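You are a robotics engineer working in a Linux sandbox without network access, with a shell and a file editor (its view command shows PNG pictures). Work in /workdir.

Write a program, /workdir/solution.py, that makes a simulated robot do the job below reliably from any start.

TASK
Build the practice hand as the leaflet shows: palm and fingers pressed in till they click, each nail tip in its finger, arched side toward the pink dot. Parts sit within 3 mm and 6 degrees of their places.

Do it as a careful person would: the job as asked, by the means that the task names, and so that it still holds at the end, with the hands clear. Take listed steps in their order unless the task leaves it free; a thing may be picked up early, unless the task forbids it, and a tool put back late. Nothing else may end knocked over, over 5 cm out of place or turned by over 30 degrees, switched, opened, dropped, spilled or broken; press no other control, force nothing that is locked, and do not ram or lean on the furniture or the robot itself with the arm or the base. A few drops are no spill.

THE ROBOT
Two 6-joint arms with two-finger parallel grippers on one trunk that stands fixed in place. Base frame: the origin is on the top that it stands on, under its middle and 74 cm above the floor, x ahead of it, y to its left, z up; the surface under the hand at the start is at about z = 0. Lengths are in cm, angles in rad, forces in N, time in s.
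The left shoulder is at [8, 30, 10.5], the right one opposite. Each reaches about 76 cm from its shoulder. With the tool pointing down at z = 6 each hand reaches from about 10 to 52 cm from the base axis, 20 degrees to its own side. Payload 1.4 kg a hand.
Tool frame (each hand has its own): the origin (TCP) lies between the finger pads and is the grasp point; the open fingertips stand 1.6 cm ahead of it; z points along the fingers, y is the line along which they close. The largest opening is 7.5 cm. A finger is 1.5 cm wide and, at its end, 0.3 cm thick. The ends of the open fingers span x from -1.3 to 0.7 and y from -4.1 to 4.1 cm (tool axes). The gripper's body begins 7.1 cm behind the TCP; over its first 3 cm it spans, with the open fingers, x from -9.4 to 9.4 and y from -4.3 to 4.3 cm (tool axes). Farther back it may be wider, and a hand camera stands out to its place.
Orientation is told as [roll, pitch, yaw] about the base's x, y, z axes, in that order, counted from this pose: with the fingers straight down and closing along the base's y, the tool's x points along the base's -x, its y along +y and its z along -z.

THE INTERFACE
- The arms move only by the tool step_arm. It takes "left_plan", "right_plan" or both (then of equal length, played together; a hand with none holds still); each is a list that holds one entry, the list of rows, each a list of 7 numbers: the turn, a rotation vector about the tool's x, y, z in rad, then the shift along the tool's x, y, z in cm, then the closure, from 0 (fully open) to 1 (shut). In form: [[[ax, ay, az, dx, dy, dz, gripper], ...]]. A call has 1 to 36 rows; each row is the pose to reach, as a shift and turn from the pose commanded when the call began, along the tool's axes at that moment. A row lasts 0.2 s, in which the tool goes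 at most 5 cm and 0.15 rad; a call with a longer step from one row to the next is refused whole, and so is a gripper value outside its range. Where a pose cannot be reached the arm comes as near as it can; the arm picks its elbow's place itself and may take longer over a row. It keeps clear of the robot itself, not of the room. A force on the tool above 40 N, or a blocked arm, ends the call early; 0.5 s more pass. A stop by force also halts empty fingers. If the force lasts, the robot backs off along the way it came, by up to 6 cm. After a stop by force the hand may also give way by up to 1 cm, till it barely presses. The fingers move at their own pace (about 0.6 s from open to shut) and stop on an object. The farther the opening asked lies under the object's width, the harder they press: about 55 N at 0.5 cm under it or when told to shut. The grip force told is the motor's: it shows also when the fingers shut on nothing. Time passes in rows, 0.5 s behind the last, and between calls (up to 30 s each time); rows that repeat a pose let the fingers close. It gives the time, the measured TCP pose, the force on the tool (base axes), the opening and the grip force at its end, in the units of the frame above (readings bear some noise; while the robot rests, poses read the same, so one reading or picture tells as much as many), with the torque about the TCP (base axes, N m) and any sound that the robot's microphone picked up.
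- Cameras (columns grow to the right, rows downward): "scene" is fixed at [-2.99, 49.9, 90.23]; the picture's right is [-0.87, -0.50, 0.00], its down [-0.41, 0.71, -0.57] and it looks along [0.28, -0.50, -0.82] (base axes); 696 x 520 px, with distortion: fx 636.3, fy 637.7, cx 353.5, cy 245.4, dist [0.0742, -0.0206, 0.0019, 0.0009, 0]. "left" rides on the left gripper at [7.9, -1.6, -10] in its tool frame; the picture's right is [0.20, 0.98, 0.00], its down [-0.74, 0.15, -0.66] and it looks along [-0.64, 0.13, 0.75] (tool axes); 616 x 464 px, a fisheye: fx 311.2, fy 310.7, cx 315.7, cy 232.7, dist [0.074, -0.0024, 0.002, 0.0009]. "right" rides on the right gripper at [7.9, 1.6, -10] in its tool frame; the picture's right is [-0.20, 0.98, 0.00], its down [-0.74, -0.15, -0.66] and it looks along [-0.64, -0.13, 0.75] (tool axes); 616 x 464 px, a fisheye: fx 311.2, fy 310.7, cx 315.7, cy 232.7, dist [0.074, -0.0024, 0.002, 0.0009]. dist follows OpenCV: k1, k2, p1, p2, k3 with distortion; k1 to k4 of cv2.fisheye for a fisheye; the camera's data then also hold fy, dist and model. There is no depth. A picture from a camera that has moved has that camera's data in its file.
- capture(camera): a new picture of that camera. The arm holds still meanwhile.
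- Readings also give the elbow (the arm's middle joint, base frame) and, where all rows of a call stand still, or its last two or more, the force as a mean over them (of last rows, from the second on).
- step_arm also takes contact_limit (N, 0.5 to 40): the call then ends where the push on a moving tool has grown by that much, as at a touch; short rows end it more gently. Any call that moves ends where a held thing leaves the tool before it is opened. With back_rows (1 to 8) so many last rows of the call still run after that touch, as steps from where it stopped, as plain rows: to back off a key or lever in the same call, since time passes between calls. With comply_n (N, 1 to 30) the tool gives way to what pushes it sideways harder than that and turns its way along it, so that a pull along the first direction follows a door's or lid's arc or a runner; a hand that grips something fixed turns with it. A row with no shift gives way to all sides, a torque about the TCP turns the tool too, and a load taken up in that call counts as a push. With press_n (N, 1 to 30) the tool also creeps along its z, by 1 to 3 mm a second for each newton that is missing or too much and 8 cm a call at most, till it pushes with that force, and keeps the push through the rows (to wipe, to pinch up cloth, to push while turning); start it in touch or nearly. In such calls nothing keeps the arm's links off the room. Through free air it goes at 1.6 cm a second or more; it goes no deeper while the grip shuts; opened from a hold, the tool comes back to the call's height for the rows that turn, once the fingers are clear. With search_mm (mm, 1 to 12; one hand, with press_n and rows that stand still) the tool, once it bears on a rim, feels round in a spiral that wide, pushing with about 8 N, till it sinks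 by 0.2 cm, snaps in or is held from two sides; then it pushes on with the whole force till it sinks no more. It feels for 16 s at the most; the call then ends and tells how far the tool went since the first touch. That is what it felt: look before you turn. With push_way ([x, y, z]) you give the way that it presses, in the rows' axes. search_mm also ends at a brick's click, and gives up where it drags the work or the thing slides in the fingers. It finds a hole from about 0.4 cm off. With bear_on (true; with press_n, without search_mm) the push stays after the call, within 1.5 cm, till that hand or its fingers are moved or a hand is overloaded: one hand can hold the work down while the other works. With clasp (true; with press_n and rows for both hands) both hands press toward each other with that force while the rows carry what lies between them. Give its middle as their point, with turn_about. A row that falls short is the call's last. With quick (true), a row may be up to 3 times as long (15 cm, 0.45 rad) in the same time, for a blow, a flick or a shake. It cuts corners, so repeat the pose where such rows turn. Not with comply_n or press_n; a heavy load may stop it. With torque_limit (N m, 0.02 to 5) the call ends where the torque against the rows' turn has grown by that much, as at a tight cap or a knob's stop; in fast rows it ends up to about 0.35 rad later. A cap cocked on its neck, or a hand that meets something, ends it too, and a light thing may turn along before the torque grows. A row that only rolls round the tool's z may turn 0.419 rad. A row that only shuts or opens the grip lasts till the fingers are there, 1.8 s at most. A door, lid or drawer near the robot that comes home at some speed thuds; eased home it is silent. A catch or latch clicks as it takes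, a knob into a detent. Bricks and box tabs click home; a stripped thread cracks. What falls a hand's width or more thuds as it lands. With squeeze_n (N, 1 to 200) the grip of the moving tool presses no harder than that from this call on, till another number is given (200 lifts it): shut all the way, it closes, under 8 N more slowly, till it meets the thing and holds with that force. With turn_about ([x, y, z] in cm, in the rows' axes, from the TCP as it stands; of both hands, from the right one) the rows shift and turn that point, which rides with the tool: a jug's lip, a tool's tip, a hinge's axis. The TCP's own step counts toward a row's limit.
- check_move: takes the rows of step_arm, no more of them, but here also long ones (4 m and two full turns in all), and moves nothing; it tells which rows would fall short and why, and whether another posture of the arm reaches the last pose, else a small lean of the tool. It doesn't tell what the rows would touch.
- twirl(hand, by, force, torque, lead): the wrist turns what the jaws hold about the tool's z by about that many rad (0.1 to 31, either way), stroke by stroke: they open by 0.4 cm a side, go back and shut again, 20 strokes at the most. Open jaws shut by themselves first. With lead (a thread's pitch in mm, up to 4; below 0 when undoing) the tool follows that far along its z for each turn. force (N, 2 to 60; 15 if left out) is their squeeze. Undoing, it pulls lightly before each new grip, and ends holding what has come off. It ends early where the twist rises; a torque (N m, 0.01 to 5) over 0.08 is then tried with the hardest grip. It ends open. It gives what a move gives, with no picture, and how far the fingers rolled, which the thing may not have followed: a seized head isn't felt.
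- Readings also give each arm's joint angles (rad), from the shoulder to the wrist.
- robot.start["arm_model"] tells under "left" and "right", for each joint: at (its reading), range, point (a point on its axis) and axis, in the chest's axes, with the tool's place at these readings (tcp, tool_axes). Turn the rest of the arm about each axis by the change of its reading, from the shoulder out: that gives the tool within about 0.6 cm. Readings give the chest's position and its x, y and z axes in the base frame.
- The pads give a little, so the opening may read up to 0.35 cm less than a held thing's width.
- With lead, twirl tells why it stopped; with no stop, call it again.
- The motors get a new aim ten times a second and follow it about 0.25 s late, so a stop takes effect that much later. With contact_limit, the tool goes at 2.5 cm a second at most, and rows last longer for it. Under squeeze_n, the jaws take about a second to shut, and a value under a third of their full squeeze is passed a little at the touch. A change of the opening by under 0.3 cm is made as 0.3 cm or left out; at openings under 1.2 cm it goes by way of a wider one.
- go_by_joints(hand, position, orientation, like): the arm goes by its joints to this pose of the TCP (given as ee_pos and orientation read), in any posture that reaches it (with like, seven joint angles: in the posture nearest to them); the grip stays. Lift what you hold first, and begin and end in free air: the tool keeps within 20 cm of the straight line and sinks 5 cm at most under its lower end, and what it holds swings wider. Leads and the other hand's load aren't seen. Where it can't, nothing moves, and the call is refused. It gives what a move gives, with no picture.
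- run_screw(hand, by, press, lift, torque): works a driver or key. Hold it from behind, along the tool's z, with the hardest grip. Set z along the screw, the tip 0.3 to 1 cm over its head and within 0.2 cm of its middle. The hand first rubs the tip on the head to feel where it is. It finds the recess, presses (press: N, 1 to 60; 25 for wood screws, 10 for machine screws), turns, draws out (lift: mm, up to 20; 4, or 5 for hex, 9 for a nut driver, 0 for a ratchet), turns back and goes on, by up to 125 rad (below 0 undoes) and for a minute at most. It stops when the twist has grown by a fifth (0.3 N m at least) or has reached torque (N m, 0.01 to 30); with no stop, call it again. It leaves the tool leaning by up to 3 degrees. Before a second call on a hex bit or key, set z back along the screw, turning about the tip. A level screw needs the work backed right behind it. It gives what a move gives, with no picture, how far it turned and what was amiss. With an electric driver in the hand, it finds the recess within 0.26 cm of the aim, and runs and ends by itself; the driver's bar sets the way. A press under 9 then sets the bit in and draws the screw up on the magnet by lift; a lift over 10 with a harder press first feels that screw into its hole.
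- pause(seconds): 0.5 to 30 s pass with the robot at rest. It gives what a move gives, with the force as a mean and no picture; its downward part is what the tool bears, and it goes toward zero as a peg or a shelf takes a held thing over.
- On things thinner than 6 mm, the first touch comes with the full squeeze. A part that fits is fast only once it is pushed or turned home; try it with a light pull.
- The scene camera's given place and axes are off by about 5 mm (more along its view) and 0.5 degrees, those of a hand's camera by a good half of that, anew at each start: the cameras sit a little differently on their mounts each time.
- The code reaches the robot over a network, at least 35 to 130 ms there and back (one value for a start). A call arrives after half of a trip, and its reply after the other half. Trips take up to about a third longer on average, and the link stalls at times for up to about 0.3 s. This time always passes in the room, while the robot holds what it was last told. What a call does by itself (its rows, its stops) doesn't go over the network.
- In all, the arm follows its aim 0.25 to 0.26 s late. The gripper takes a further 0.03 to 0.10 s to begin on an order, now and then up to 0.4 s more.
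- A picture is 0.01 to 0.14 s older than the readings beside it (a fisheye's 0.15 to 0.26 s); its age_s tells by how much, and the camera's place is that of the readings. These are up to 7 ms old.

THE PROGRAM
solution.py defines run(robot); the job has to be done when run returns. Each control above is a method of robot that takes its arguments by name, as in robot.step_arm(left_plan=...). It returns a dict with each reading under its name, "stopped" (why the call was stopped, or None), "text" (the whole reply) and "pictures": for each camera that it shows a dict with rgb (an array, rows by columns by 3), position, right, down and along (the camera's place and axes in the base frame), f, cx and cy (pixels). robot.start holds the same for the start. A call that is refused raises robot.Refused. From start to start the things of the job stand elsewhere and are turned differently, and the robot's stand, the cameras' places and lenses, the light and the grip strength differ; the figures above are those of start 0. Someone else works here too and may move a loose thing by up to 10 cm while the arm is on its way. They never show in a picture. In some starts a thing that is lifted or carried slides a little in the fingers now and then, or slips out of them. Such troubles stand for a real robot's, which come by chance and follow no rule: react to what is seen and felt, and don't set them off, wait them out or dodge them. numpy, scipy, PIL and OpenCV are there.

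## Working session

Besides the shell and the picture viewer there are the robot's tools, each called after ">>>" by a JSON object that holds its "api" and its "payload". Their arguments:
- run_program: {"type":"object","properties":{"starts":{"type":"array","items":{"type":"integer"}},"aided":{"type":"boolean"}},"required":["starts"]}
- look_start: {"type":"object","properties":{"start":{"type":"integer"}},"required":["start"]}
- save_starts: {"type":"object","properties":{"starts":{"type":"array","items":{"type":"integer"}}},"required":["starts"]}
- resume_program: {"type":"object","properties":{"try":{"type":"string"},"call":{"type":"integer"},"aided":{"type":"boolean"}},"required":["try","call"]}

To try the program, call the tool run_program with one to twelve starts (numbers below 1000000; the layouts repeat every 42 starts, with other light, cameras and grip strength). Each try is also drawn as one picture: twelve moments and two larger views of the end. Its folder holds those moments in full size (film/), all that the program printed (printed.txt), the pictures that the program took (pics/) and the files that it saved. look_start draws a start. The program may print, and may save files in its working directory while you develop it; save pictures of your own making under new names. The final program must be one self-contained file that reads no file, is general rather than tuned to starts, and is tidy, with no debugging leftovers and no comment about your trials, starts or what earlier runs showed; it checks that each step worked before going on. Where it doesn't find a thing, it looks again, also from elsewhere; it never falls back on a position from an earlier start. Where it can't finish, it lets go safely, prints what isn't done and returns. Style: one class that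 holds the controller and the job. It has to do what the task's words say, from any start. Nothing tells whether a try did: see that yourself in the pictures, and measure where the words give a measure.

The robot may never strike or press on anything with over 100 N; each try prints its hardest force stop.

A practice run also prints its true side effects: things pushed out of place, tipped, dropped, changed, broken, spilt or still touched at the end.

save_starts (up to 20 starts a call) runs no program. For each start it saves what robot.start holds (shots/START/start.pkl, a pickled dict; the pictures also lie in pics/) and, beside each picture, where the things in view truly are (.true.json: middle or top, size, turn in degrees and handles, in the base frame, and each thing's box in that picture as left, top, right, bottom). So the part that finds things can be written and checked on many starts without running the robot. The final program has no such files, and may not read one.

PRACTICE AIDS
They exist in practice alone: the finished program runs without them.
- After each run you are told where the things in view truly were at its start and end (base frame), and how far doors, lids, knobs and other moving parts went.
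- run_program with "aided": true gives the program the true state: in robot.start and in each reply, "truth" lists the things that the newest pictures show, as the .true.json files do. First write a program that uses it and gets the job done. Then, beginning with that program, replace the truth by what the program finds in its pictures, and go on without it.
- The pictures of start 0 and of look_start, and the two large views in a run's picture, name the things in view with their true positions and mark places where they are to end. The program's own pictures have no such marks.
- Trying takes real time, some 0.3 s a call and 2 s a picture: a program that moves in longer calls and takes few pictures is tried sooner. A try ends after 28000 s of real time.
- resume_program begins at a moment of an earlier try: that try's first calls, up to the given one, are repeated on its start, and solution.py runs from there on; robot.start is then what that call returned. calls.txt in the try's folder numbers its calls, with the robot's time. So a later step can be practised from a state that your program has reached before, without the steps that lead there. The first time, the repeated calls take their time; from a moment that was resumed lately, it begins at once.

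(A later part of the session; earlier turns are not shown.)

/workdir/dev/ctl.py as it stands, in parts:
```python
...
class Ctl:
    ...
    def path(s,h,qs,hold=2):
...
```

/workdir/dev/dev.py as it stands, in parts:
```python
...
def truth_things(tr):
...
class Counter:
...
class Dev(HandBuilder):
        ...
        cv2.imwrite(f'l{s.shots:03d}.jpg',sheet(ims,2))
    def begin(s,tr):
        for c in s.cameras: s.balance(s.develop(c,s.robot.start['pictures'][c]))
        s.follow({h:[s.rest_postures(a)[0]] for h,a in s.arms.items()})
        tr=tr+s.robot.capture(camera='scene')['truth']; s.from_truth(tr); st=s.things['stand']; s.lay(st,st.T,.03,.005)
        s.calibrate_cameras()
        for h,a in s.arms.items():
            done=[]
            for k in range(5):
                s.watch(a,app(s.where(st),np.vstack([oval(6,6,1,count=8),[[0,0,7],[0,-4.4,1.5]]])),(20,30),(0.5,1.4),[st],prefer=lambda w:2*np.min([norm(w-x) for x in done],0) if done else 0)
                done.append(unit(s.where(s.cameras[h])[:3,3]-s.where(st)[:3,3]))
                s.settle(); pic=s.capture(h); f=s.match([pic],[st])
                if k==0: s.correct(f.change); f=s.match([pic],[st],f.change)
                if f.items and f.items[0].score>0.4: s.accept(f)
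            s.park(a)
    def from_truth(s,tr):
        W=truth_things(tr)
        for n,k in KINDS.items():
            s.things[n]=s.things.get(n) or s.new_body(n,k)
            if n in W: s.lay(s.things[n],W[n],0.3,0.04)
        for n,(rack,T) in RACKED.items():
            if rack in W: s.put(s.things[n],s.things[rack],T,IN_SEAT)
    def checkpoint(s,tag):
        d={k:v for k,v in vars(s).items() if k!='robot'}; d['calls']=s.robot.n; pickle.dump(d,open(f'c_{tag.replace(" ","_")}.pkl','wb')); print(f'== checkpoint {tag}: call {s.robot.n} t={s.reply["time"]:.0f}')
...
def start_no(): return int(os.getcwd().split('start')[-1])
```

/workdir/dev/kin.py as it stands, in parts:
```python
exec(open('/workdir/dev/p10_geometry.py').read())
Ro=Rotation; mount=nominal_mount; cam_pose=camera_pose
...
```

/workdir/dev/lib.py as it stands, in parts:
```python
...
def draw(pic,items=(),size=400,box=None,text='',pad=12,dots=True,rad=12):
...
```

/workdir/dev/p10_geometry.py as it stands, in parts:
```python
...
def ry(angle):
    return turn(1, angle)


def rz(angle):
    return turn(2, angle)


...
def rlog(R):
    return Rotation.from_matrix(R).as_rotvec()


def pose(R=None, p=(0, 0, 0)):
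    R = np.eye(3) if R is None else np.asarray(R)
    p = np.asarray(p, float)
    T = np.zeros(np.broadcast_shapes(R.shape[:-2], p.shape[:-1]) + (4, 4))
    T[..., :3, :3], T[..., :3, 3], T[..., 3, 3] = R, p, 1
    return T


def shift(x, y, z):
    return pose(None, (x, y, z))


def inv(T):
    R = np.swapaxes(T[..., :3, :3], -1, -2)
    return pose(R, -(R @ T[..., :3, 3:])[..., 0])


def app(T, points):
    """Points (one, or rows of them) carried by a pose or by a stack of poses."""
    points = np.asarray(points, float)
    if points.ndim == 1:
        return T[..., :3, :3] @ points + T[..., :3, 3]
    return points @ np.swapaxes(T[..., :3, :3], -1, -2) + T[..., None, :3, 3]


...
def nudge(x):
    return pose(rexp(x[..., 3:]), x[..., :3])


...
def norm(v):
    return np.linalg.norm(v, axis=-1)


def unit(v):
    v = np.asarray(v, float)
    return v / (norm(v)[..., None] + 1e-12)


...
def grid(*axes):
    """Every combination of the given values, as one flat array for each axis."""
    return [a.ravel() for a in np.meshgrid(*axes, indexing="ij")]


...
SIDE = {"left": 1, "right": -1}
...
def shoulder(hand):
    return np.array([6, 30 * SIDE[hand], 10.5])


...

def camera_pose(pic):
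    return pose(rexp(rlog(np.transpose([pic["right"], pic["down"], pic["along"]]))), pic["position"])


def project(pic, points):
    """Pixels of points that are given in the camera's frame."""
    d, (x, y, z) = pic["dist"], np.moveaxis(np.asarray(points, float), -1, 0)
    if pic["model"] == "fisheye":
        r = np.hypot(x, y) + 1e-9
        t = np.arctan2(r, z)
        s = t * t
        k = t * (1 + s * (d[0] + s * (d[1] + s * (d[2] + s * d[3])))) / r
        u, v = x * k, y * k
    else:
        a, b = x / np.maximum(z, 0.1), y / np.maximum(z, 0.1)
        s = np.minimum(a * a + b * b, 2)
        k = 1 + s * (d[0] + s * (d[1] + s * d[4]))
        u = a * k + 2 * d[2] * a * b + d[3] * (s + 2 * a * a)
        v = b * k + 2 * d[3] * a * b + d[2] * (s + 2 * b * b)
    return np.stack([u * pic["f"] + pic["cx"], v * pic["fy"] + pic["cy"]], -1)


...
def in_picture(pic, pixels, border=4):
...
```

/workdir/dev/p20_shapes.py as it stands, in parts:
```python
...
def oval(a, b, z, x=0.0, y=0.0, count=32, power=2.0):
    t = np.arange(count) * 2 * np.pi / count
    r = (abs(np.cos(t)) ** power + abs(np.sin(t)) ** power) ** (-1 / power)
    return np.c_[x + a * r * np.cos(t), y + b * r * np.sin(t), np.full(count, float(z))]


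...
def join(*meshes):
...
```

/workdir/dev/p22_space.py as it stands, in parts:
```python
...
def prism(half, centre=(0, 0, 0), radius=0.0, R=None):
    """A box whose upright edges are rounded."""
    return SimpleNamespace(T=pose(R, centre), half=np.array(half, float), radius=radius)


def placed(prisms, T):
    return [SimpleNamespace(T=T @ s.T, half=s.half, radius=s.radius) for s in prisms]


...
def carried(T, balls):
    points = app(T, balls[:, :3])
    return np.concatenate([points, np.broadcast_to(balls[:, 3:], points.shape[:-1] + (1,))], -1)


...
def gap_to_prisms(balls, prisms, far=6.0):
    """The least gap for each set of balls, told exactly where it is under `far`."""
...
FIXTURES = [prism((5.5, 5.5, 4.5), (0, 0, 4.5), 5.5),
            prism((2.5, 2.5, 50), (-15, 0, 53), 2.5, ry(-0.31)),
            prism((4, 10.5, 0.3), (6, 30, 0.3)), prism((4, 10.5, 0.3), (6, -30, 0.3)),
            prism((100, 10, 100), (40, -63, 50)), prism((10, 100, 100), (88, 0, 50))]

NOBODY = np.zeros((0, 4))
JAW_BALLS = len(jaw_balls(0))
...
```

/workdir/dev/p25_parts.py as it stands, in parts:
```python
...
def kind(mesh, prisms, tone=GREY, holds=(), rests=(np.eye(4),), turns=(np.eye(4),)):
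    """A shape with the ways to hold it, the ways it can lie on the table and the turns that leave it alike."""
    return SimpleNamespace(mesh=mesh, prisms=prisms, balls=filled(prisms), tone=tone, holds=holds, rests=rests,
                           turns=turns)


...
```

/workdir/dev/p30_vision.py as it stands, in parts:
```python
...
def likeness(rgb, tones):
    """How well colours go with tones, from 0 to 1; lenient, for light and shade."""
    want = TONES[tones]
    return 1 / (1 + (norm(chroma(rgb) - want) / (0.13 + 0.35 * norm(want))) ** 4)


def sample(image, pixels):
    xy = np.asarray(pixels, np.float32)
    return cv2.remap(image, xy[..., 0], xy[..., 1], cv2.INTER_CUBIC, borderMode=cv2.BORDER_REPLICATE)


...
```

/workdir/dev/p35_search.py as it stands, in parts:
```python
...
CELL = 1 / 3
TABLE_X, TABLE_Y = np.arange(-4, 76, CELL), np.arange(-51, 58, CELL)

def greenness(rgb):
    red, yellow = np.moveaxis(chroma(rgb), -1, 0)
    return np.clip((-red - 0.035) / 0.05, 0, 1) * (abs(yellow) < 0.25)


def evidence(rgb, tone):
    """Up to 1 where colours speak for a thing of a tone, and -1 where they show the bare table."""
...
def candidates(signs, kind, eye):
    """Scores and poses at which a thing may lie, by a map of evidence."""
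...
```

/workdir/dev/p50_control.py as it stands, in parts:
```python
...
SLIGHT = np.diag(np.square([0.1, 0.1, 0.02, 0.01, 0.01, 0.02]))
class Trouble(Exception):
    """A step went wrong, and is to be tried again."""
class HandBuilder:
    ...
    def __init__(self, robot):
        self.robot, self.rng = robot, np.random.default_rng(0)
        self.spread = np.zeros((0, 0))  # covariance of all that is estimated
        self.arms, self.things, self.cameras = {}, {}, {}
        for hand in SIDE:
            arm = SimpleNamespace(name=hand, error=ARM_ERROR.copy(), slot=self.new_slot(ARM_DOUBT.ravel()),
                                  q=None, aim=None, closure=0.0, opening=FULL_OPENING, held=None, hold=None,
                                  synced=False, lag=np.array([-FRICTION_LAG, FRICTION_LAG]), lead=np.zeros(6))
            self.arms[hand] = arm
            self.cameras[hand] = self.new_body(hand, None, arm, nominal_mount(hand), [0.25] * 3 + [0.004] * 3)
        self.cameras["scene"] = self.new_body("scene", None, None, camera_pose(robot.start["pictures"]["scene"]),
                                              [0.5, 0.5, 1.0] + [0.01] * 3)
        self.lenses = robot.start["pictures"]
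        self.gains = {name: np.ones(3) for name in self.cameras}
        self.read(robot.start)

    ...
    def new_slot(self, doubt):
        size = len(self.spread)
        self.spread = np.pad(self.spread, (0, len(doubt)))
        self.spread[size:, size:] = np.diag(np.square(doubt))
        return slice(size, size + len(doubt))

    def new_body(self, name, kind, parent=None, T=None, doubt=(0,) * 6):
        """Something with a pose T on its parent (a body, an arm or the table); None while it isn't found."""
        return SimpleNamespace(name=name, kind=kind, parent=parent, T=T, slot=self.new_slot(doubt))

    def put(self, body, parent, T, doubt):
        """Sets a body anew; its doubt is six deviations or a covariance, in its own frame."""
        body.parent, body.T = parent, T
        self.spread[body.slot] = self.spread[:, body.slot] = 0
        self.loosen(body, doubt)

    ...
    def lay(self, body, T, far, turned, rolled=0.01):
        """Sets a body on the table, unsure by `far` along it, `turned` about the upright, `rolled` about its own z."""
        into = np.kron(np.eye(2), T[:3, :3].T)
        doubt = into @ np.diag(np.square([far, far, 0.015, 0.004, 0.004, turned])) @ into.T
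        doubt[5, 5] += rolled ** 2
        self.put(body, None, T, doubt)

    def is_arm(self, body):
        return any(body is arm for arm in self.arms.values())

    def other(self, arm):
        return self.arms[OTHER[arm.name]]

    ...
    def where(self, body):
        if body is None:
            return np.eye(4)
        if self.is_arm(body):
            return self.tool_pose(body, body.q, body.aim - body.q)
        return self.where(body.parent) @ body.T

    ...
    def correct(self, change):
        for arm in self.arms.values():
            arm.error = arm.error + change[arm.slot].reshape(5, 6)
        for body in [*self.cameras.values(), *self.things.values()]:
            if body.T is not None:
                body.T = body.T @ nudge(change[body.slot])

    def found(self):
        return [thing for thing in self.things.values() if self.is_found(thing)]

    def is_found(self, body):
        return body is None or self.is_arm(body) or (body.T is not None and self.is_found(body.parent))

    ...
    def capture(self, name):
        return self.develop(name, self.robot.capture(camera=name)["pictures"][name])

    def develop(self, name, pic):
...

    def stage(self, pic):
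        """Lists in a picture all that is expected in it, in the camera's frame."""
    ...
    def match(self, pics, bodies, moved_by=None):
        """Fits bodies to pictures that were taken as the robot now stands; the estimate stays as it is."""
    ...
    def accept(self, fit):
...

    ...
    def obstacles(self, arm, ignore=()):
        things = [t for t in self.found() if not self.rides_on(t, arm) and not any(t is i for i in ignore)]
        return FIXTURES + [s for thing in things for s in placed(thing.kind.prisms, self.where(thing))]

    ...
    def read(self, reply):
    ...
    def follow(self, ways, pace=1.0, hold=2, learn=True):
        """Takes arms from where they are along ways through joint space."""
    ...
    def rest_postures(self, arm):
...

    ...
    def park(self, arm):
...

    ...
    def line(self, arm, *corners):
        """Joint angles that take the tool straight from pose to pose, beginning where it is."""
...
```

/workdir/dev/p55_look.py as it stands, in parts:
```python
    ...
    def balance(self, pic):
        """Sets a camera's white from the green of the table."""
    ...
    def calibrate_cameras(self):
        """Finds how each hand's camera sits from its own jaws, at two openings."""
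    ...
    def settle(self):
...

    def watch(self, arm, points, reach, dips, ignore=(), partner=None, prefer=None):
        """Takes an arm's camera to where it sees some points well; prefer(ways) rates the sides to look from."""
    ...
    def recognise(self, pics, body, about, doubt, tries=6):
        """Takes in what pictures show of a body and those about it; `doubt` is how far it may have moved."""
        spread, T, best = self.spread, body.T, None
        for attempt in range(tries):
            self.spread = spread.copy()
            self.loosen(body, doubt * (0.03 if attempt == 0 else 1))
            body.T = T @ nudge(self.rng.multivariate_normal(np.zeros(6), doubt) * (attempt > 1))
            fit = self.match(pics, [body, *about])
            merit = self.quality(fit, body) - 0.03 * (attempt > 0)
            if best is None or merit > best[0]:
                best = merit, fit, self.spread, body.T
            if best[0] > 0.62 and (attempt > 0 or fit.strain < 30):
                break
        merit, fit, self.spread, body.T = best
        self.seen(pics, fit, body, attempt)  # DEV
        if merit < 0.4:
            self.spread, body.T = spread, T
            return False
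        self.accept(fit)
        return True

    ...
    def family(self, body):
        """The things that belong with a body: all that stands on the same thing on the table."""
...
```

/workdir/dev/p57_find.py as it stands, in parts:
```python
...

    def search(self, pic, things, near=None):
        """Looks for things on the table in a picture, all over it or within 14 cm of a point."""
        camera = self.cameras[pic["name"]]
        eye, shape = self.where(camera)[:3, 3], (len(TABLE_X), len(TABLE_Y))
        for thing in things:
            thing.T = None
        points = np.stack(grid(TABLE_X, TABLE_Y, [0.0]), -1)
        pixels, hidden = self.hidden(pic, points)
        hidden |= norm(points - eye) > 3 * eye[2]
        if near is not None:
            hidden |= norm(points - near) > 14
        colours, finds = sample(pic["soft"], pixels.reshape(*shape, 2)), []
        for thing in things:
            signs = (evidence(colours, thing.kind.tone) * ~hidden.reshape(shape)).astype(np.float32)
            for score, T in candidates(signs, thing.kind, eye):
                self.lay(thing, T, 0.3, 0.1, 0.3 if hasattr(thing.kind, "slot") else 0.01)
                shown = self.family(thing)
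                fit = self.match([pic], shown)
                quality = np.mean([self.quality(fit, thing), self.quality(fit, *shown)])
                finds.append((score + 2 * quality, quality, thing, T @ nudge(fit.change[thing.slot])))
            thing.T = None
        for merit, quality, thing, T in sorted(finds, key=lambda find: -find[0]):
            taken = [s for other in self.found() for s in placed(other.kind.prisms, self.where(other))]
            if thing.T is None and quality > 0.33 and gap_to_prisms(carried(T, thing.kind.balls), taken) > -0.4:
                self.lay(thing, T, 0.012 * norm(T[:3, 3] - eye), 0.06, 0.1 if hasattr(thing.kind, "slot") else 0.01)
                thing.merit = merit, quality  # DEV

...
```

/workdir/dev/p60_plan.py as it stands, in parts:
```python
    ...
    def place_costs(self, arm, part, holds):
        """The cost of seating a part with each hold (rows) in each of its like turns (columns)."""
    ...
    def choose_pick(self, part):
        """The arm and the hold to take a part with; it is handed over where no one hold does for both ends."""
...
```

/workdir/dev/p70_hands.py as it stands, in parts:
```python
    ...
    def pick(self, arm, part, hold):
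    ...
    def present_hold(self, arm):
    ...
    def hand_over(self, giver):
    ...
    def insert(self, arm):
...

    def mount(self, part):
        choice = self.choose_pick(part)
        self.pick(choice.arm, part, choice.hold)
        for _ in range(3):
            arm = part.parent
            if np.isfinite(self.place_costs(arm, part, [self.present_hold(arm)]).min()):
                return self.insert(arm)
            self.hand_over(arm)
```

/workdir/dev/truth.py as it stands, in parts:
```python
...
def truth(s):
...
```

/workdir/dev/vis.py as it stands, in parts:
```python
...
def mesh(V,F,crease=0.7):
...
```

View /workdir/out/a.png

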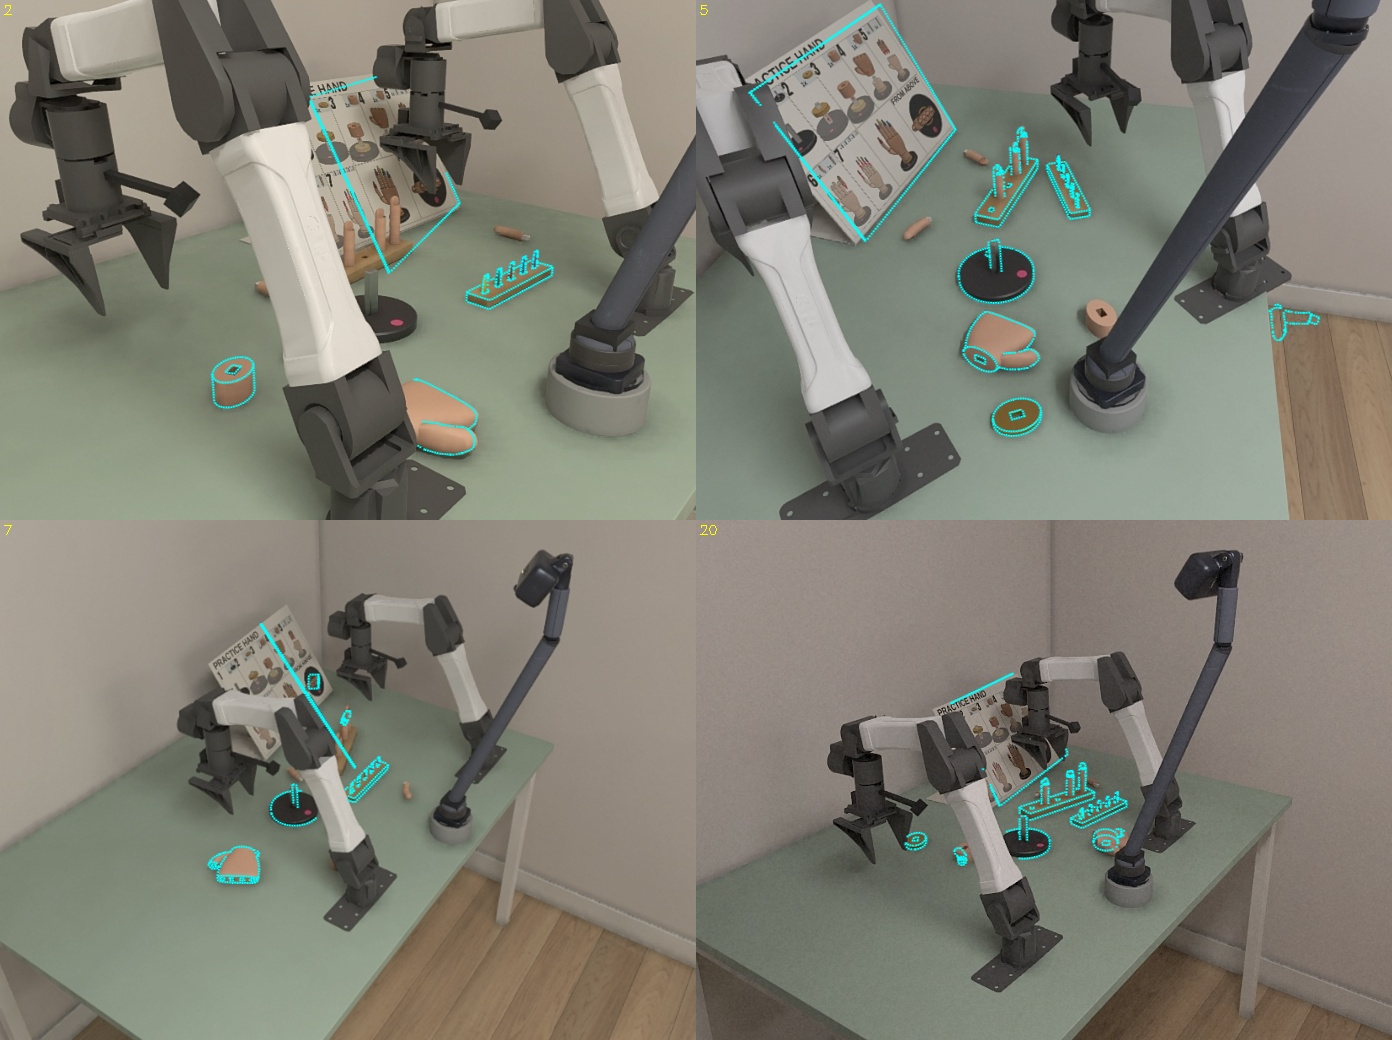

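```bash
cd /workdir/dev; python - <<'E'
s=open('p35_search.py').read()
s=s.replace("np.arange(-4, 76, CELL)","np.arange(-2, 76, CELL)")
open('p35_search.py','w').write(s)
s=open('p50_control.py').read()
s=s.replace('''        self.cameras["scene"] = self.new_body("scene", None, None, camera_pose(robot.start["pictures"]["scene"]),
                                              [0.5, 0.5, 1.0] + [0.01] * 3)
''','''        for name, shape in KINDS.items():
            self.things[name] = self.new_body(name, shape)
        for name, (rack, T) in RACKED.items():
            self.put(self.things[name], self.things[rack], T, IN_SEAT)
        self.unseen = [LOW_THINGS, LEAFLET_ZONE]
''')
s=s.replace("parent=parent, T=T, slot=self.new_slot(doubt))","parent=parent, T=T, slot=self.new_slot(doubt), sure=False)")
s=s.replace("return FIXTURES + [s for thing","return FIXTURES + self.unseen + [s for thing")
open('p50_control.py','w').write(s)
s=open('p22_space.py').read()
s=s.replace('''NOBODY =''','''LOW_THINGS, LEAFLET_ZONE = prism((30, 60, 5), (46, 0, 5)), prism((20, 60, 15), (66, 0, 6), 0, ry(0.47))
NOBODY =''')
open('p22_space.py','w').write(s)
s=open('p10_geometry.py').read()
a=s.index("def camera_pose"); b=s.index("def project")
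open('lib.py','a').write(s[a:b]); open('p10_geometry.py','w').write(s[:a]+s[b:])
s=open('p57_find.py').read()
a=s.index("    def search(self")
s=s[:a]+'''    def lay_found(self, thing, T, far, turned):
        self.lay(thing, T, far, turned, 2.5 * turned if hasattr(thing.kind, "slot") else 0.01)

    def toward_dot(self, pic, T):
        """Turns a pose of the stand to where its pink dot shows; None if it doesn't."""
        poses = T @ pose(rz(np.radians(range(0, 360, 3))))
        points = app(inv(self.where(self.cameras[pic["name"]])) @ poses, oval(0.5, 0.9, 1.37, 0, -4.42, 8))
        pink = likeness(sample(pic["soft"], project(pic, points)), PINK).mean(1)
        return poses[pink.argmax()] if pink.max() > 0.4 else None

    def search(self, pic, things, near=None):
        """Looks for things on the table in a picture, all over it or within 14 cm of a point.

        A thing that isn't there counts as lost, unless the picture doesn't show its last place.
        """
        eye, shape = self.where(self.cameras[pic["name"]])[:3, 3], (len(TABLE_X), len(TABLE_Y))
        before = [thing.T if thing.parent is None else None for thing in things]
        for thing in things:
            thing.T, thing.sure = None, False

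        def out_of_sight(points):
            pixels, hidden = self.hidden(pic, points)
            return pixels, hidden | (norm(points - eye) > 2 * eye[2]) | (near is not None and norm(points - near) > 14)

        pixels, hidden = out_of_sight(np.stack(grid(TABLE_X, TABLE_Y, [0.0]), -1))
        colours, finds = sample(pic["soft"], pixels.reshape(*shape, 2)), []
        for thing, last in zip(things, before):
            if last is not None and out_of_sight(app(last, thing.kind.balls[:, :3]))[1].mean() > 0.3:
                finds.append((0.0, 1.0, thing, last))
            signs = (evidence(colours, thing.kind.tone) * ~hidden.reshape(shape)).astype(np.float32)
            tried = candidates(signs, thing.kind, eye)
            for score, T in [(score, self.toward_dot(pic, T)) for score, T in tried[:3]] if thing.name == "stand" else tried:
                if T is not None:
                    self.lay_found(thing, T, 0.3, 0.12)
                    shown = self.family(thing)
                    fit = self.match([pic], shown)
                    quality = np.mean([self.quality(fit, thing), self.quality(fit, *shown)])
                    finds.append((score + 2 * quality, quality, thing, T @ nudge(fit.change[thing.slot])))
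            thing.T = None
        for merit, quality, thing, T in sorted(finds, key=lambda find: -find[0]):
            taken = [s for other in self.found() for s in placed(other.kind.prisms, self.where(other))]
            if thing.T is None and quality > 0.58 and gap_to_prisms(carried(T, thing.kind.balls), taken) > -0.4:
                self.lay_found(thing, T, 0.4, 0.05)
        self.searched(pic, things, finds)  # DEV

    def search_leaflet(self, pic):
        """The leaflet is a printed sheet that leans back from an edge with bare table before it."""
        light, green = np.log(pic["soft"].mean(-1) + 15), greenness(pic["soft"])
        printed = cv2.blur((abs(cv2.GaussianBlur(light, (0, 0), 2.5) - light) > 0.1).astype(np.float32), (31, 31))
        signs = np.dstack([(1 - green) * np.clip(15 * printed - 0.3, -0.3, 1) - green, green]).astype(np.float32)
        x, up = grid(np.linspace(-20, 20, 7), [0.8, 4, 9, 15])
        sheet = np.c_[x, np.outer(up, [np.sin(0.47), np.cos(0.47)])]
        border = np.vstack([np.c_[np.linspace(-21, 21, 12), np.full(12, -1.0), np.zeros(12)],
                            [[x, y, 0] for x in (-22.5, 22.5) for y in (0, 1, 2)]])
        into, best = inv(self.where(self.cameras[pic["name"]])), np.array([54, 0, -np.pi / 2])
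        for spans, counts in (([21, 45, 0.9], (29, 37, 25)), ([2, 4, 0.1], (11, 11, 11))):
            places = best + np.stack(grid(*[np.linspace(-span, span, n) for span, n in zip(spans, counts)]), -1)
            poses, scores = pose(rz(places[:, 2]), places * [1, 1, 0]), 0
            for layer, points in enumerate((sheet, border)):
                pixels = project(pic, app(into @ poses, points))
                scores = scores + (sample(signs, pixels)[..., layer] * in_picture(pic, pixels)).mean(1)
            best = places[scores.argmax()]
        return scores.max(), poses[scores.argmax()]

    def find_leaflet(self):
        best = (0.0, shift(54, -15, 0) @ pose(rz(-np.pi / 2)))
        for arm in [self.arms["right"], self.arms["left"]] * 2:
            points = app(best[1], np.stack(grid([-23, -10, 10, 23], [0], [0, 10]), -1))
            if self.watch(arm, points, (32, 48), (0.3, 0.9), prefer=lambda ways: -ways @ best[1][:3, 1]):
                self.settle()
                pic = self.capture(arm.name)
                best = max(best, self.search_leaflet(pic), key=lambda find: find[0])
                self.leaflet_seen(pic, best)  # DEV
            self.park(arm)
            if best[0] > 1.6:
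                break
        if best[0] > 1.2:
            self.lay(self.things["leaflet"], best[1], 1.0, 0.04)
            self.unseen = [s for s in self.unseen if s is not LEAFLET_ZONE]

    def look_at(self, points, reach, dips, ignore=()):
        """A picture of some points by the nearest free hand that can see them; None if none can."""
        for arm in sorted(self.arms.values(), key=lambda arm: norm(points.mean(0) - shoulder(arm.name))):
            if arm.held is None:
                self.park(self.other(arm))
                if self.watch(arm, points, reach, dips, ignore):
                    self.settle()
                    return self.capture(arm.name)
        return None

    def hunt(self, things, first):
        """Looks over the table from one place after another, beginning near a point, till things are found."""
        spots = sorted(np.stack(grid([14.0, 34, 54], [-36.0, -12, 12, 36], [0]), -1), key=lambda spot: norm(spot - first))
        for spot in [first * [1, 1, 0]] + spots * 2:
            missing = [thing for thing in things if thing.T is None]
            pic = missing and self.look_at(spot + oval(10, 10, 0, count=8), (26, 36), (0.8, 1.5))
            for group in ([t for t in missing if not t.kind.holds], [t for t in missing if t.kind.holds]):
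                if pic and group:
                    self.search(pic, group)

    def locate(self, part):
        """Makes sure of a part's place from near by, and hunts for it if it isn't there."""
        for _ in range(4):
            root = part.parent or part
            if not self.is_found(part):
                self.hunt([root], root.last)
            if not self.is_found(part):
                break
            root.last = self.where(root)[:3, 3]
            pic = self.look_at(app(self.where(part), part.kind.balls[:, :3]), (16, 24), (0.6, 1.4), self.family(part))
            if pic is None:
                continue
            if part is root or not self.recognise([pic], root, self.family(root), SLIGHT):
                twins = [t for t in self.found() if t.parent is None and t is not root and hasattr(t.kind, "slot")]
                self.search(pic, [root] + twins * hasattr(root.kind, "slot"), root.last)
            if self.is_found(part) and self.recognise([pic], part, self.family(part), SLIGHT):
                root.sure = True
                return
            if self.is_found(part) and part is not root:
                part.parent, part.T, part.last = None, None, root.last
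        raise Trouble(f"the {part.name} wasn't found")

    def calibrate_arm(self, arm):
        """Learns an arm's errors by looking at the stand from several sides."""
        stand, sides = self.things["stand"], []
        for _ in range(9):
            points = app(self.where(stand), np.vstack([oval(6, 6, 1, count=8), [[0, 0, 7], [0, -4.4, 1.5]]]))
            if len(sides) < 5 and self.watch(arm, points, (20, 30), (0.5, 1.4), [stand], prefer=lambda ways: 2 * np.min(
                    [norm(ways - side) for side in sides or [-Z]], 0)):
                self.settle()
                pic, saved = self.capture(arm.name), copy.deepcopy((self.arms, self.cameras, self.things))
                fit = self.match([pic], [stand])
                self.correct(fit.change)
                again = self.match([pic], [stand], fit.change)
                print('   cal', arm.name, '%.2f %.0f' % (self.quality(again, stand), again.strain))  # DEV
                if self.quality(again, stand) > 0.55:
                    self.accept(again)
                    sides.append(unit(self.where(self.cameras[arm.name])[:3, 3] - points.mean(0)))
                else:
                    self.correct(-fit.change)
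        self.park(arm)

    def survey(self):
        """Calibrates the cameras and the arms, and finds all the things."""
        for hand in SIDE:
            self.balance(self.develop(hand, self.lenses[hand]))
        self.follow({hand: np.vstack([self.line(arm, shift(-3, 0, 5) @ self.where(arm)), self.rest_postures(arm)[0]])
                     for hand, arm in self.arms.items()})
        self.calibrate_cameras()
        stand = self.things["stand"]
        self.hunt([stand], np.array([32.0, 8, 0]))
        if stand.T is None:
            raise Trouble("the stand wasn't found")
        self.lay(stand, stand.T, 2.5, 0.08)
        for arm in self.arms.values():
            self.park(self.other(arm))
            self.calibrate_arm(arm)
        self.find_leaflet()
        self.hunt([thing for thing in self.things.values() if thing.parent is None and thing.name != "leaflet"], stand.T[:3, 3])
        self.unseen = [s for s in self.unseen if s is not LOW_THINGS]
'''
s=s.replace(", saved = self.capture(arm.name), copy.deepcopy((self.arms, self.cameras, self.things))"," = self.capture(arm.name)")
open('p57_find.py','w').write(s)
s=open('p50_control.py').read()
s=s.replace("slot=self.new_slot(doubt), sure=False)","slot=self.new_slot(doubt),\n                               sure=False, last=np.array([32.0, 0, 0]))")
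open('p50_control.py','w').write(s)
s=open('p55_look.py').read()
s=s.replace("fit = self.match(pics, [body, *about])","fit = self.match(pics, [body, *about])")
open('p55_look.py','w').write(s)
s=open('p70_hands.py').read()
a=s.index("    def mount(self")
s=s[:a]+'''    def mount(self, part):
        for attempt in range(4):
            try:
                if not (self.is_found(part) and (part.parent or part).sure):
                    self.locate(part)
                choice = self.choose_pick(part)
                print('pick', part.name, choice.arm.name, '%.1f' % choice.cost, 'tool z', choice.hold.T[:3, 2], 'y', choice.hold.T[:3, 1])  # DEV
                self.pick(choice.arm, part, choice.hold)
                break
            except Trouble as trouble:
                print('TROUBLE', trouble)  # DEV
                (part.parent or part).sure = False
        for _ in range(3):
            arm = part.parent
            if np.isfinite(self.place_costs(arm, part, [self.present_hold(arm)]).min()):
                return self.insert(arm)
            self.hand_over(arm)
'''
open('p70_hands.py','w').write(s)
s=open('dev.py').read()
a=s.index("    def begin("); b=s.index("    def from_truth(")
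s=s[:a]+'''    def overlay(s,pic,text):
        s.shots+=1; items=[i for i in s.stage(pic) if not s.is_arm(i.body)]; cv2.imwrite(f'l{s.shots:03d}.jpg',draw(pic,items,616,[0,0,616,464],f'{s.shots} {text}',rad=8))
    def searched(s,pic,things,finds):
        s.overlay(pic,'search'); out=[]
        for t in things:
            f=sorted([x[:2] for x in finds if x[2] is t])[::-1]
            if f: out.append(t.name[:5]+('+' if t.T is not None else '-')+','.join('%.1f/%.0f'%(a,b*100) for a,b in f[:2]))
        print(f'      search {s.shots}',' '.join(out))
    def leaflet_seen(s,pic,best):
        t=s.things['leaflet']; t.T=best[1]; s.overlay(pic,'leaflet'); t.T=None; print(f'      leaflet {s.shots} {best[0]:.2f}')
    def compare(s,tr):
        W=truth_things(tr); out=[]
        for n,t in s.things.items():
            if t.parent is not None: continue
            if t.T is None: out.append(n[:5]+':LOST')
            elif n in W:
                c=t.kind.mesh.corners.mean(0); out.append('%s:%.1f,%.0f'%(n[:5],norm(app(t.T,c)-app(W[n],c)),min(norm(rlog((inv(W[n])@t.T@M)[:3,:3])) for M in t.kind.turns)/d2r))
        print('errors',' '.join(out))
'''+s[b:]
s=s.replace("        for n,k in KINDS.items():\n            s.things[n]=s.things.get(n) or s.new_body(n,k)\n","        s.unseen=[]\n        for n,k in KINDS.items():\n")
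open('dev.py','w').write(s)
E
cat > ../solution.py <<'E'
import sys; sys.path.insert(0,'/workdir/dev')
from dev import *
def run(robot):
    s=Dev(Counter(robot)); s.survey(); s.compare(truth(start_no()%42)); s.checkpoint('begin')
    for n in ('cuff','wrist piece','palm'):
        s.mount(s.things[n]); s.checkpoint(n)
E
sed -i '1i import os; os.environ["OMP_NUM_THREADS"]=os.environ["OPENBLAS_NUM_THREADS"]="1"' lib.py; python mock.py 27 2>&1 | tail -5
```

```text
    s=Dev(Counter(robot)); s.survey(); s.compare(truth(start_no()%42)); s.checkpoint('begin')
                           ~~~~~~~~^^
  File "all", line 1511, in survey
    raise Trouble("the stand wasn't found")
lib.Trouble: the stand wasn't found
```

>>> {"api": "run_program", "payload": {"starts": [27,5], "aided": true}}

```text
start 27: the program crashed; ended at 388 s after 196 calls; force stops 0; side effects: none; picture: runs/016_start27/film.png
truly, at the start (base frame, cm): wrist cuff middle [37.2, 24.9, 0.5], turned 23.0 degrees; wrist piece middle [17.1, 27.8, 1.5], turned 66.0 degrees; yellow nail tip middle [23.0, -8.4, 2.2], turned -83.0 degrees; purple nail tip middle [24.7, -21.9, 2.2], turned -83.0 degrees; teal nail tip middle [23.5, -11.8, 2.2], turned -83.0 degrees; blue nail tip middle [24.3, -18.5, 2.2], turned -83.0 degrees; red nail tip middle [23.9, -15.2, 2.2], turned -83.0 degrees; palm middle [15.6, 10.0, 1.7], turned -34.0 degrees; long finger middle [39.2, -25.8, 5.3], turned -94.0 degrees; medium finger middle [40.0, -13.2, 4.8], turned -94.0 degrees; medium finger middle [39.4, -21.6, 4.8], turned -94.0 degrees; short finger middle [30.9, -17.5, 0.9], turned -147.0 degrees; thumb middle [35.0, -2.9, 0.9], turned -103.0 degrees; finger rack middle [39.7, -17.4, 0.9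], turned -94.0 degrees; practice hand leaflet middle [62.6, -23.4, 13.3], turned -85.0 degrees; hand stand middle [31.0, 10.0, 3.8], turned -90.0 degrees
truly, at the end (base frame, cm): wrist cuff middle [31.0, 10.0, 1.9], turned -90.0 degrees; wrist piece middle [31.0, 10.0, 3.9], turned 90.0 degrees; yellow nail tip middle [23.0, -8.4, 2.2], turned -83.0 degrees; purple nail tip middle [24.7, -21.9, 2.2], turned -83.0 degrees; teal nail tip middle [23.5, -11.8, 2.2], turned -83.0 degrees; blue nail tip middle [24.3, -18.5, 2.2], turned -83.0 degrees; red nail tip middle [23.9, -15.2, 2.2], turned -83.0 degrees; palm middle [14.6, 3.7, 1.7], turned -26.0 degrees; long finger middle [39.2, -25.8, 5.3], turned -94.0 degrees; medium finger middle [40.0, -13.2, 4.8], turned -94.0 degrees; medium finger middle [39.4, -21.6, 4.8], turned -94.0 degrees; short finger middle [30.9, -17.5, 0.9], turned -147.0 degrees; thumb middle [35.0, -2.9, 0.9], turned -103.0 degrees; hand stand middle [31.0, 10.0, 3.8], turned -90.0 degrees; tip rack middle [23.9, -15.2, 0.7], turned -83.0 degrees; finger rack middle [39.7, -17.4, 0.9], turned -94.0 degrees
76/242 r:cuff80/78 r:wris80/145
   released (  0.4   0.0  -0.3| 0.8 -0.2  0.8)
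== checkpoint wrist piece: call 132 t=242
      search 25 palm+2.5/80,2.4/80
      look 26 palm q0.80 try0 strain 3 l:palm81/309
pick palm left 3.1 tool z [ 0.    -0.966  0.259] y [-1.  0.  0.]
      look 27 palm q0.80 try0 strain 4 l:palm81/251
   close_in miss [ 0.117 -1.412 -0.267] z 0.3
   grasp width 0.0 5.85
TROUBLE the jaws didn't close on the palm
      search 28 palm+2.2/73,1.9/62
      look 29 palm q0.72 try0 strain 2 l:palm74/234
pick palm right 3.2 tool z [ 0. -1.  0.] y [-1.  0.  0.]
      look 30 palm q0.79 try0 strain 9 r:palm81/301
   close_in miss [-1.956  1.905 -1.354] z 1.5
   close_in miss [1.622 1.79  3.833] z -4.0
   close_in miss [-2.202 -1.965 -3.028] z 3.2
   grasp width 0.0 5.85
TROUBLE the jaws didn't close on the palm
      search 31 palm+2.5/80,2.5/80
      look 32 palm q0.80 try0 strain 1 l:palm81/357
pick palm left 3.1 tool z [ 0.    -0.866  0.5  ] y [-1.  0.  0.]
      look 33 palm q0.79 try0 strain 3 l:palm80/325
   close_in miss [-0.002 -0.746 -0.453] z 0.4
   grasp width 0.0 5.85
TROUBLE the jaws didn't close on the palm
      search 34 palm+2.4/81,1.9/62
      look 35 palm q0.81 try0 strain 0 l:palm83/241
pick palm right 3.2 tool z [ 0. -1.  0.] y [-1.  0.  0.]
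      look 36 palm q0.79 try0 strain 3 r:palm81/305
   close_in miss [-2.289 -1.035 -0.722] z 0.9
   close_in miss [ 0.406 -0.123  0.303] z -0.3
      ! 192 step_arm stopped in row 2 (right hand): the held thing left the tool; the commanded pose is now the measured one {'stopped in row 2 (right hand)': 'the held thing left the tool; the commanded pose is now the measured one'}
   grasp width 0.0 5.85
TROUBLE the jaws didn't close on the palm
Traceback (most recent call last):
  File "solution.py", line 6, in run
    s.mount(s.things[n]); s.checkpoint(n)
    ~~~~~~~^^^^^^^^^^^^^
  File "all", line 1786, in mount
    if np.isfinite(self.place_costs(arm, part, [self.present_hold(arm)]).min()):
                                                ~~~~~~~~~~~~~~~~~^^^^^
  File "all", line 1672, in present_hold
    return SimpleNamespace(**dict(vars(arm.hold), T=inv(arm.held.T)))
                                       ^^^^^^^^
AttributeError: 'NoneType' object has no attribute 'hold'

start 5: the program ran to its end; ended at 753 s after 363 calls; force stops 0; side effects: none; picture: runs/016_start5/film.png
truly, at the start (base frame, cm): wrist cuff middle [4.1, 11.6, 0.5], turned 76.0 degrees; wrist piece middle [10.9, -7.1, 1.5], turned -6.0 degrees; yellow nail tip middle [36.3, -20.6, 2.2], turned -19.0 degrees; purple nail tip middle [49.2, -25.0, 2.2], turned -19.0 degrees; teal nail tip middle [39.5, -21.7, 2.2], turned -19.0 degrees; blue nail tip middle [46.0, -23.9, 2.2], turned -19.0 degrees; red nail tip middle [42.7, -22.8, 2.2], turned -19.0 degrees; palm middle [14.7, 7.4, 1.7], turned 30.0 degrees; long finger middle [53.4, -19.5, 5.3], turned -52.0 degrees; medium finger middle [45.6, -9.6, 4.8], turned -52.0 degrees; medium finger middle [50.8,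 -16.2, 4.8], turned -52.0 degrees; short finger middle [61.7, -12.8, 0.9], turned 105.0 degrees; thumb middle [46.6, 6.7, 0.9], turned -142.0 degrees; tip rack middle [42.7, -22.8, 0.7], turned -19.0 degrees; finger rack middle [48.2, -12.9, 0.9], turned -52.0 degrees; hand stand middle [29.0, 0.7, 3.8], turned -45.0 degrees
truly, at the end (base frame, cm): wrist cuff middle [29.0, 0.7, 1.9], turned 137.0 degrees; wrist piece middle [29.0, 0.7, 3.9], turned -45.0 degrees; yellow nail tip middle [36.3, -20.6, 2.2], turned -19.0 degrees; purple nail tip middle [49.2, -25.0, 2.2], turned -19.0 degrees; teal nail tip middle [39.5, -21.7, 2.2], turned -19.0 degrees; blue nail tip middle [46.0, -23.9, 2.2], turned -19.0 degrees; red nail tip middle [42.7, -22.8, 2.2], turned -19.0 degrees; palm middle [28.1, 1.6, 9.4], turned -45.0 degrees; long finger middle [53.4, -19.5, 5.3], turned -52.0 degrees; medium finger middle [45.6, -9.6, 4.8], turned -52.0 degrees; medium finger middle [50.8, -16.2, 4.8], turned -52.0 degrees; short finger middle [61.7, -12.8, 0.9], turned 105.0 degrees; thumb middle [46.6, 6.7, 0.9], turned -142.0 degrees; hand stand middle [29.0, 0.7, 3.8], turned -45.0 degrees; finger rack middle [48.2, -12.9, 0.9], turned -52.0 degrees; tip rack middle [42.7, -22.8, 0.7], turned -19.0 degrees
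0/99 r:wris83/107 r:palm79/212
   peck 1 miss ( -0.5   0.5  -6.9| 0.1  0.9  0.0) off ( -0.3   0.0 -13.9| 0.1  0.9 -0.0)
      ! 346 step_arm None {'hardest press of base, trunk or arm so far': '46 N', 'stops so far': 1}
      ! 347 pause None {'hardest press of base, trunk or arm so far': '46 N', 'stops so far': 1}
      look 74 palm q0.74 try0 strain 19 l:stan81/170 l:cuff68/40 l:palm74/359 r:stan77/167 r:cuff77/99 r:wris82/93 r:palm76/240
   down (  0.0  -0.2   1.5| 0.1 -0.2  0.1)
      ! 350 step_arm None {'hardest press of base, trunk or arm so far': '46 N', 'stops so far': 1}
   press 5 off ( -0.0  -0.3   1.6|-0.0 -0.5  0.2) [-1.4, 2.8, 3.3] None
      ! 351 step_arm None {'hardest press of base, trunk or arm so far': '46 N', 'stops so far': 1}
   press 10 off ( -0.3   0.2   1.2|-0.3 -0.5  0.2) [-1.3, 2.4, 8.7] None
      ! 352 step_arm None {'hardest press of base, trunk or arm so far': '46 N', 'stops so far': 1}
   press 15 off ( -0.4  -1.4   0.7|-0.3 -0.4 -0.0) [-1.2, 2.3, 12.6] None
      ! 353 step_arm None {'heard': 'snap', 'hardest press of base, trunk or arm so far': '46 N', 'stops so far': 1}
   press 20 off ( -0.2  -1.7  -0.6|-0.4 -0.3 -0.0) [-1.6, 1.4, 16.2] None
      ! 354 step_arm None {'hardest press of base, trunk or arm so far': '46 N', 'stops so far': 1}
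   press 25 off ( -1.1  -2.0  -1.3|-0.5 -0.2 -0.0) [-0.2, 1.6, 20.3] None
      ! 355 step_arm None {'hardest press of base, trunk or arm so far': '46 N', 'stops so far': 1}
   press 30 off ( -3.5  -2.2  -6.4|-0.5  0.8 -0.1) [-0.1, 1.6, 25.1] None
      ! 356 step_arm None {'hardest press of base, trunk or arm so far': '46 N', 'stops so far': 1}
   press 35 off ( -4.2  -2.5  -6.5|-0.5  1.0 -0.1) [-1.4, 1.3, 27.0] None
      ! 357 step_arm None {'hardest press of base, trunk or arm so far': '46 N', 'stops so far': 1}
   press 42 off ( -3.9  -3.2  -6.9|-0.6  0.9 -0.1) [-1.3, 1.5, 33.6] None
      ! 358 step_arm None {'hardest press of base, trunk or arm so far': '46 N', 'stops so far': 1}
      ! 359 step_arm None {'hardest press of base, trunk or arm so far': '46 N', 'stops so far': 1}
      ! 360 step_arm None {'hardest press of base, trunk or arm so far': '46 N', 'stops so far': 1}
      ! 361 pause None {'hardest press of base, trunk or arm so far': '46 N', 'stops so far': 1}
      look 75 palm q0.74 try0 strain 7 l:stan84/155 l:cuff74/34 l:palm75/381 r:stan76/168 r:cuff77/99 r:wris76/89 r:palm73/316
   released ( -0.3  -0.4   0.5|-0.0 -0.1  0.2)
== checkpoint palm: call 363 t=753
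```

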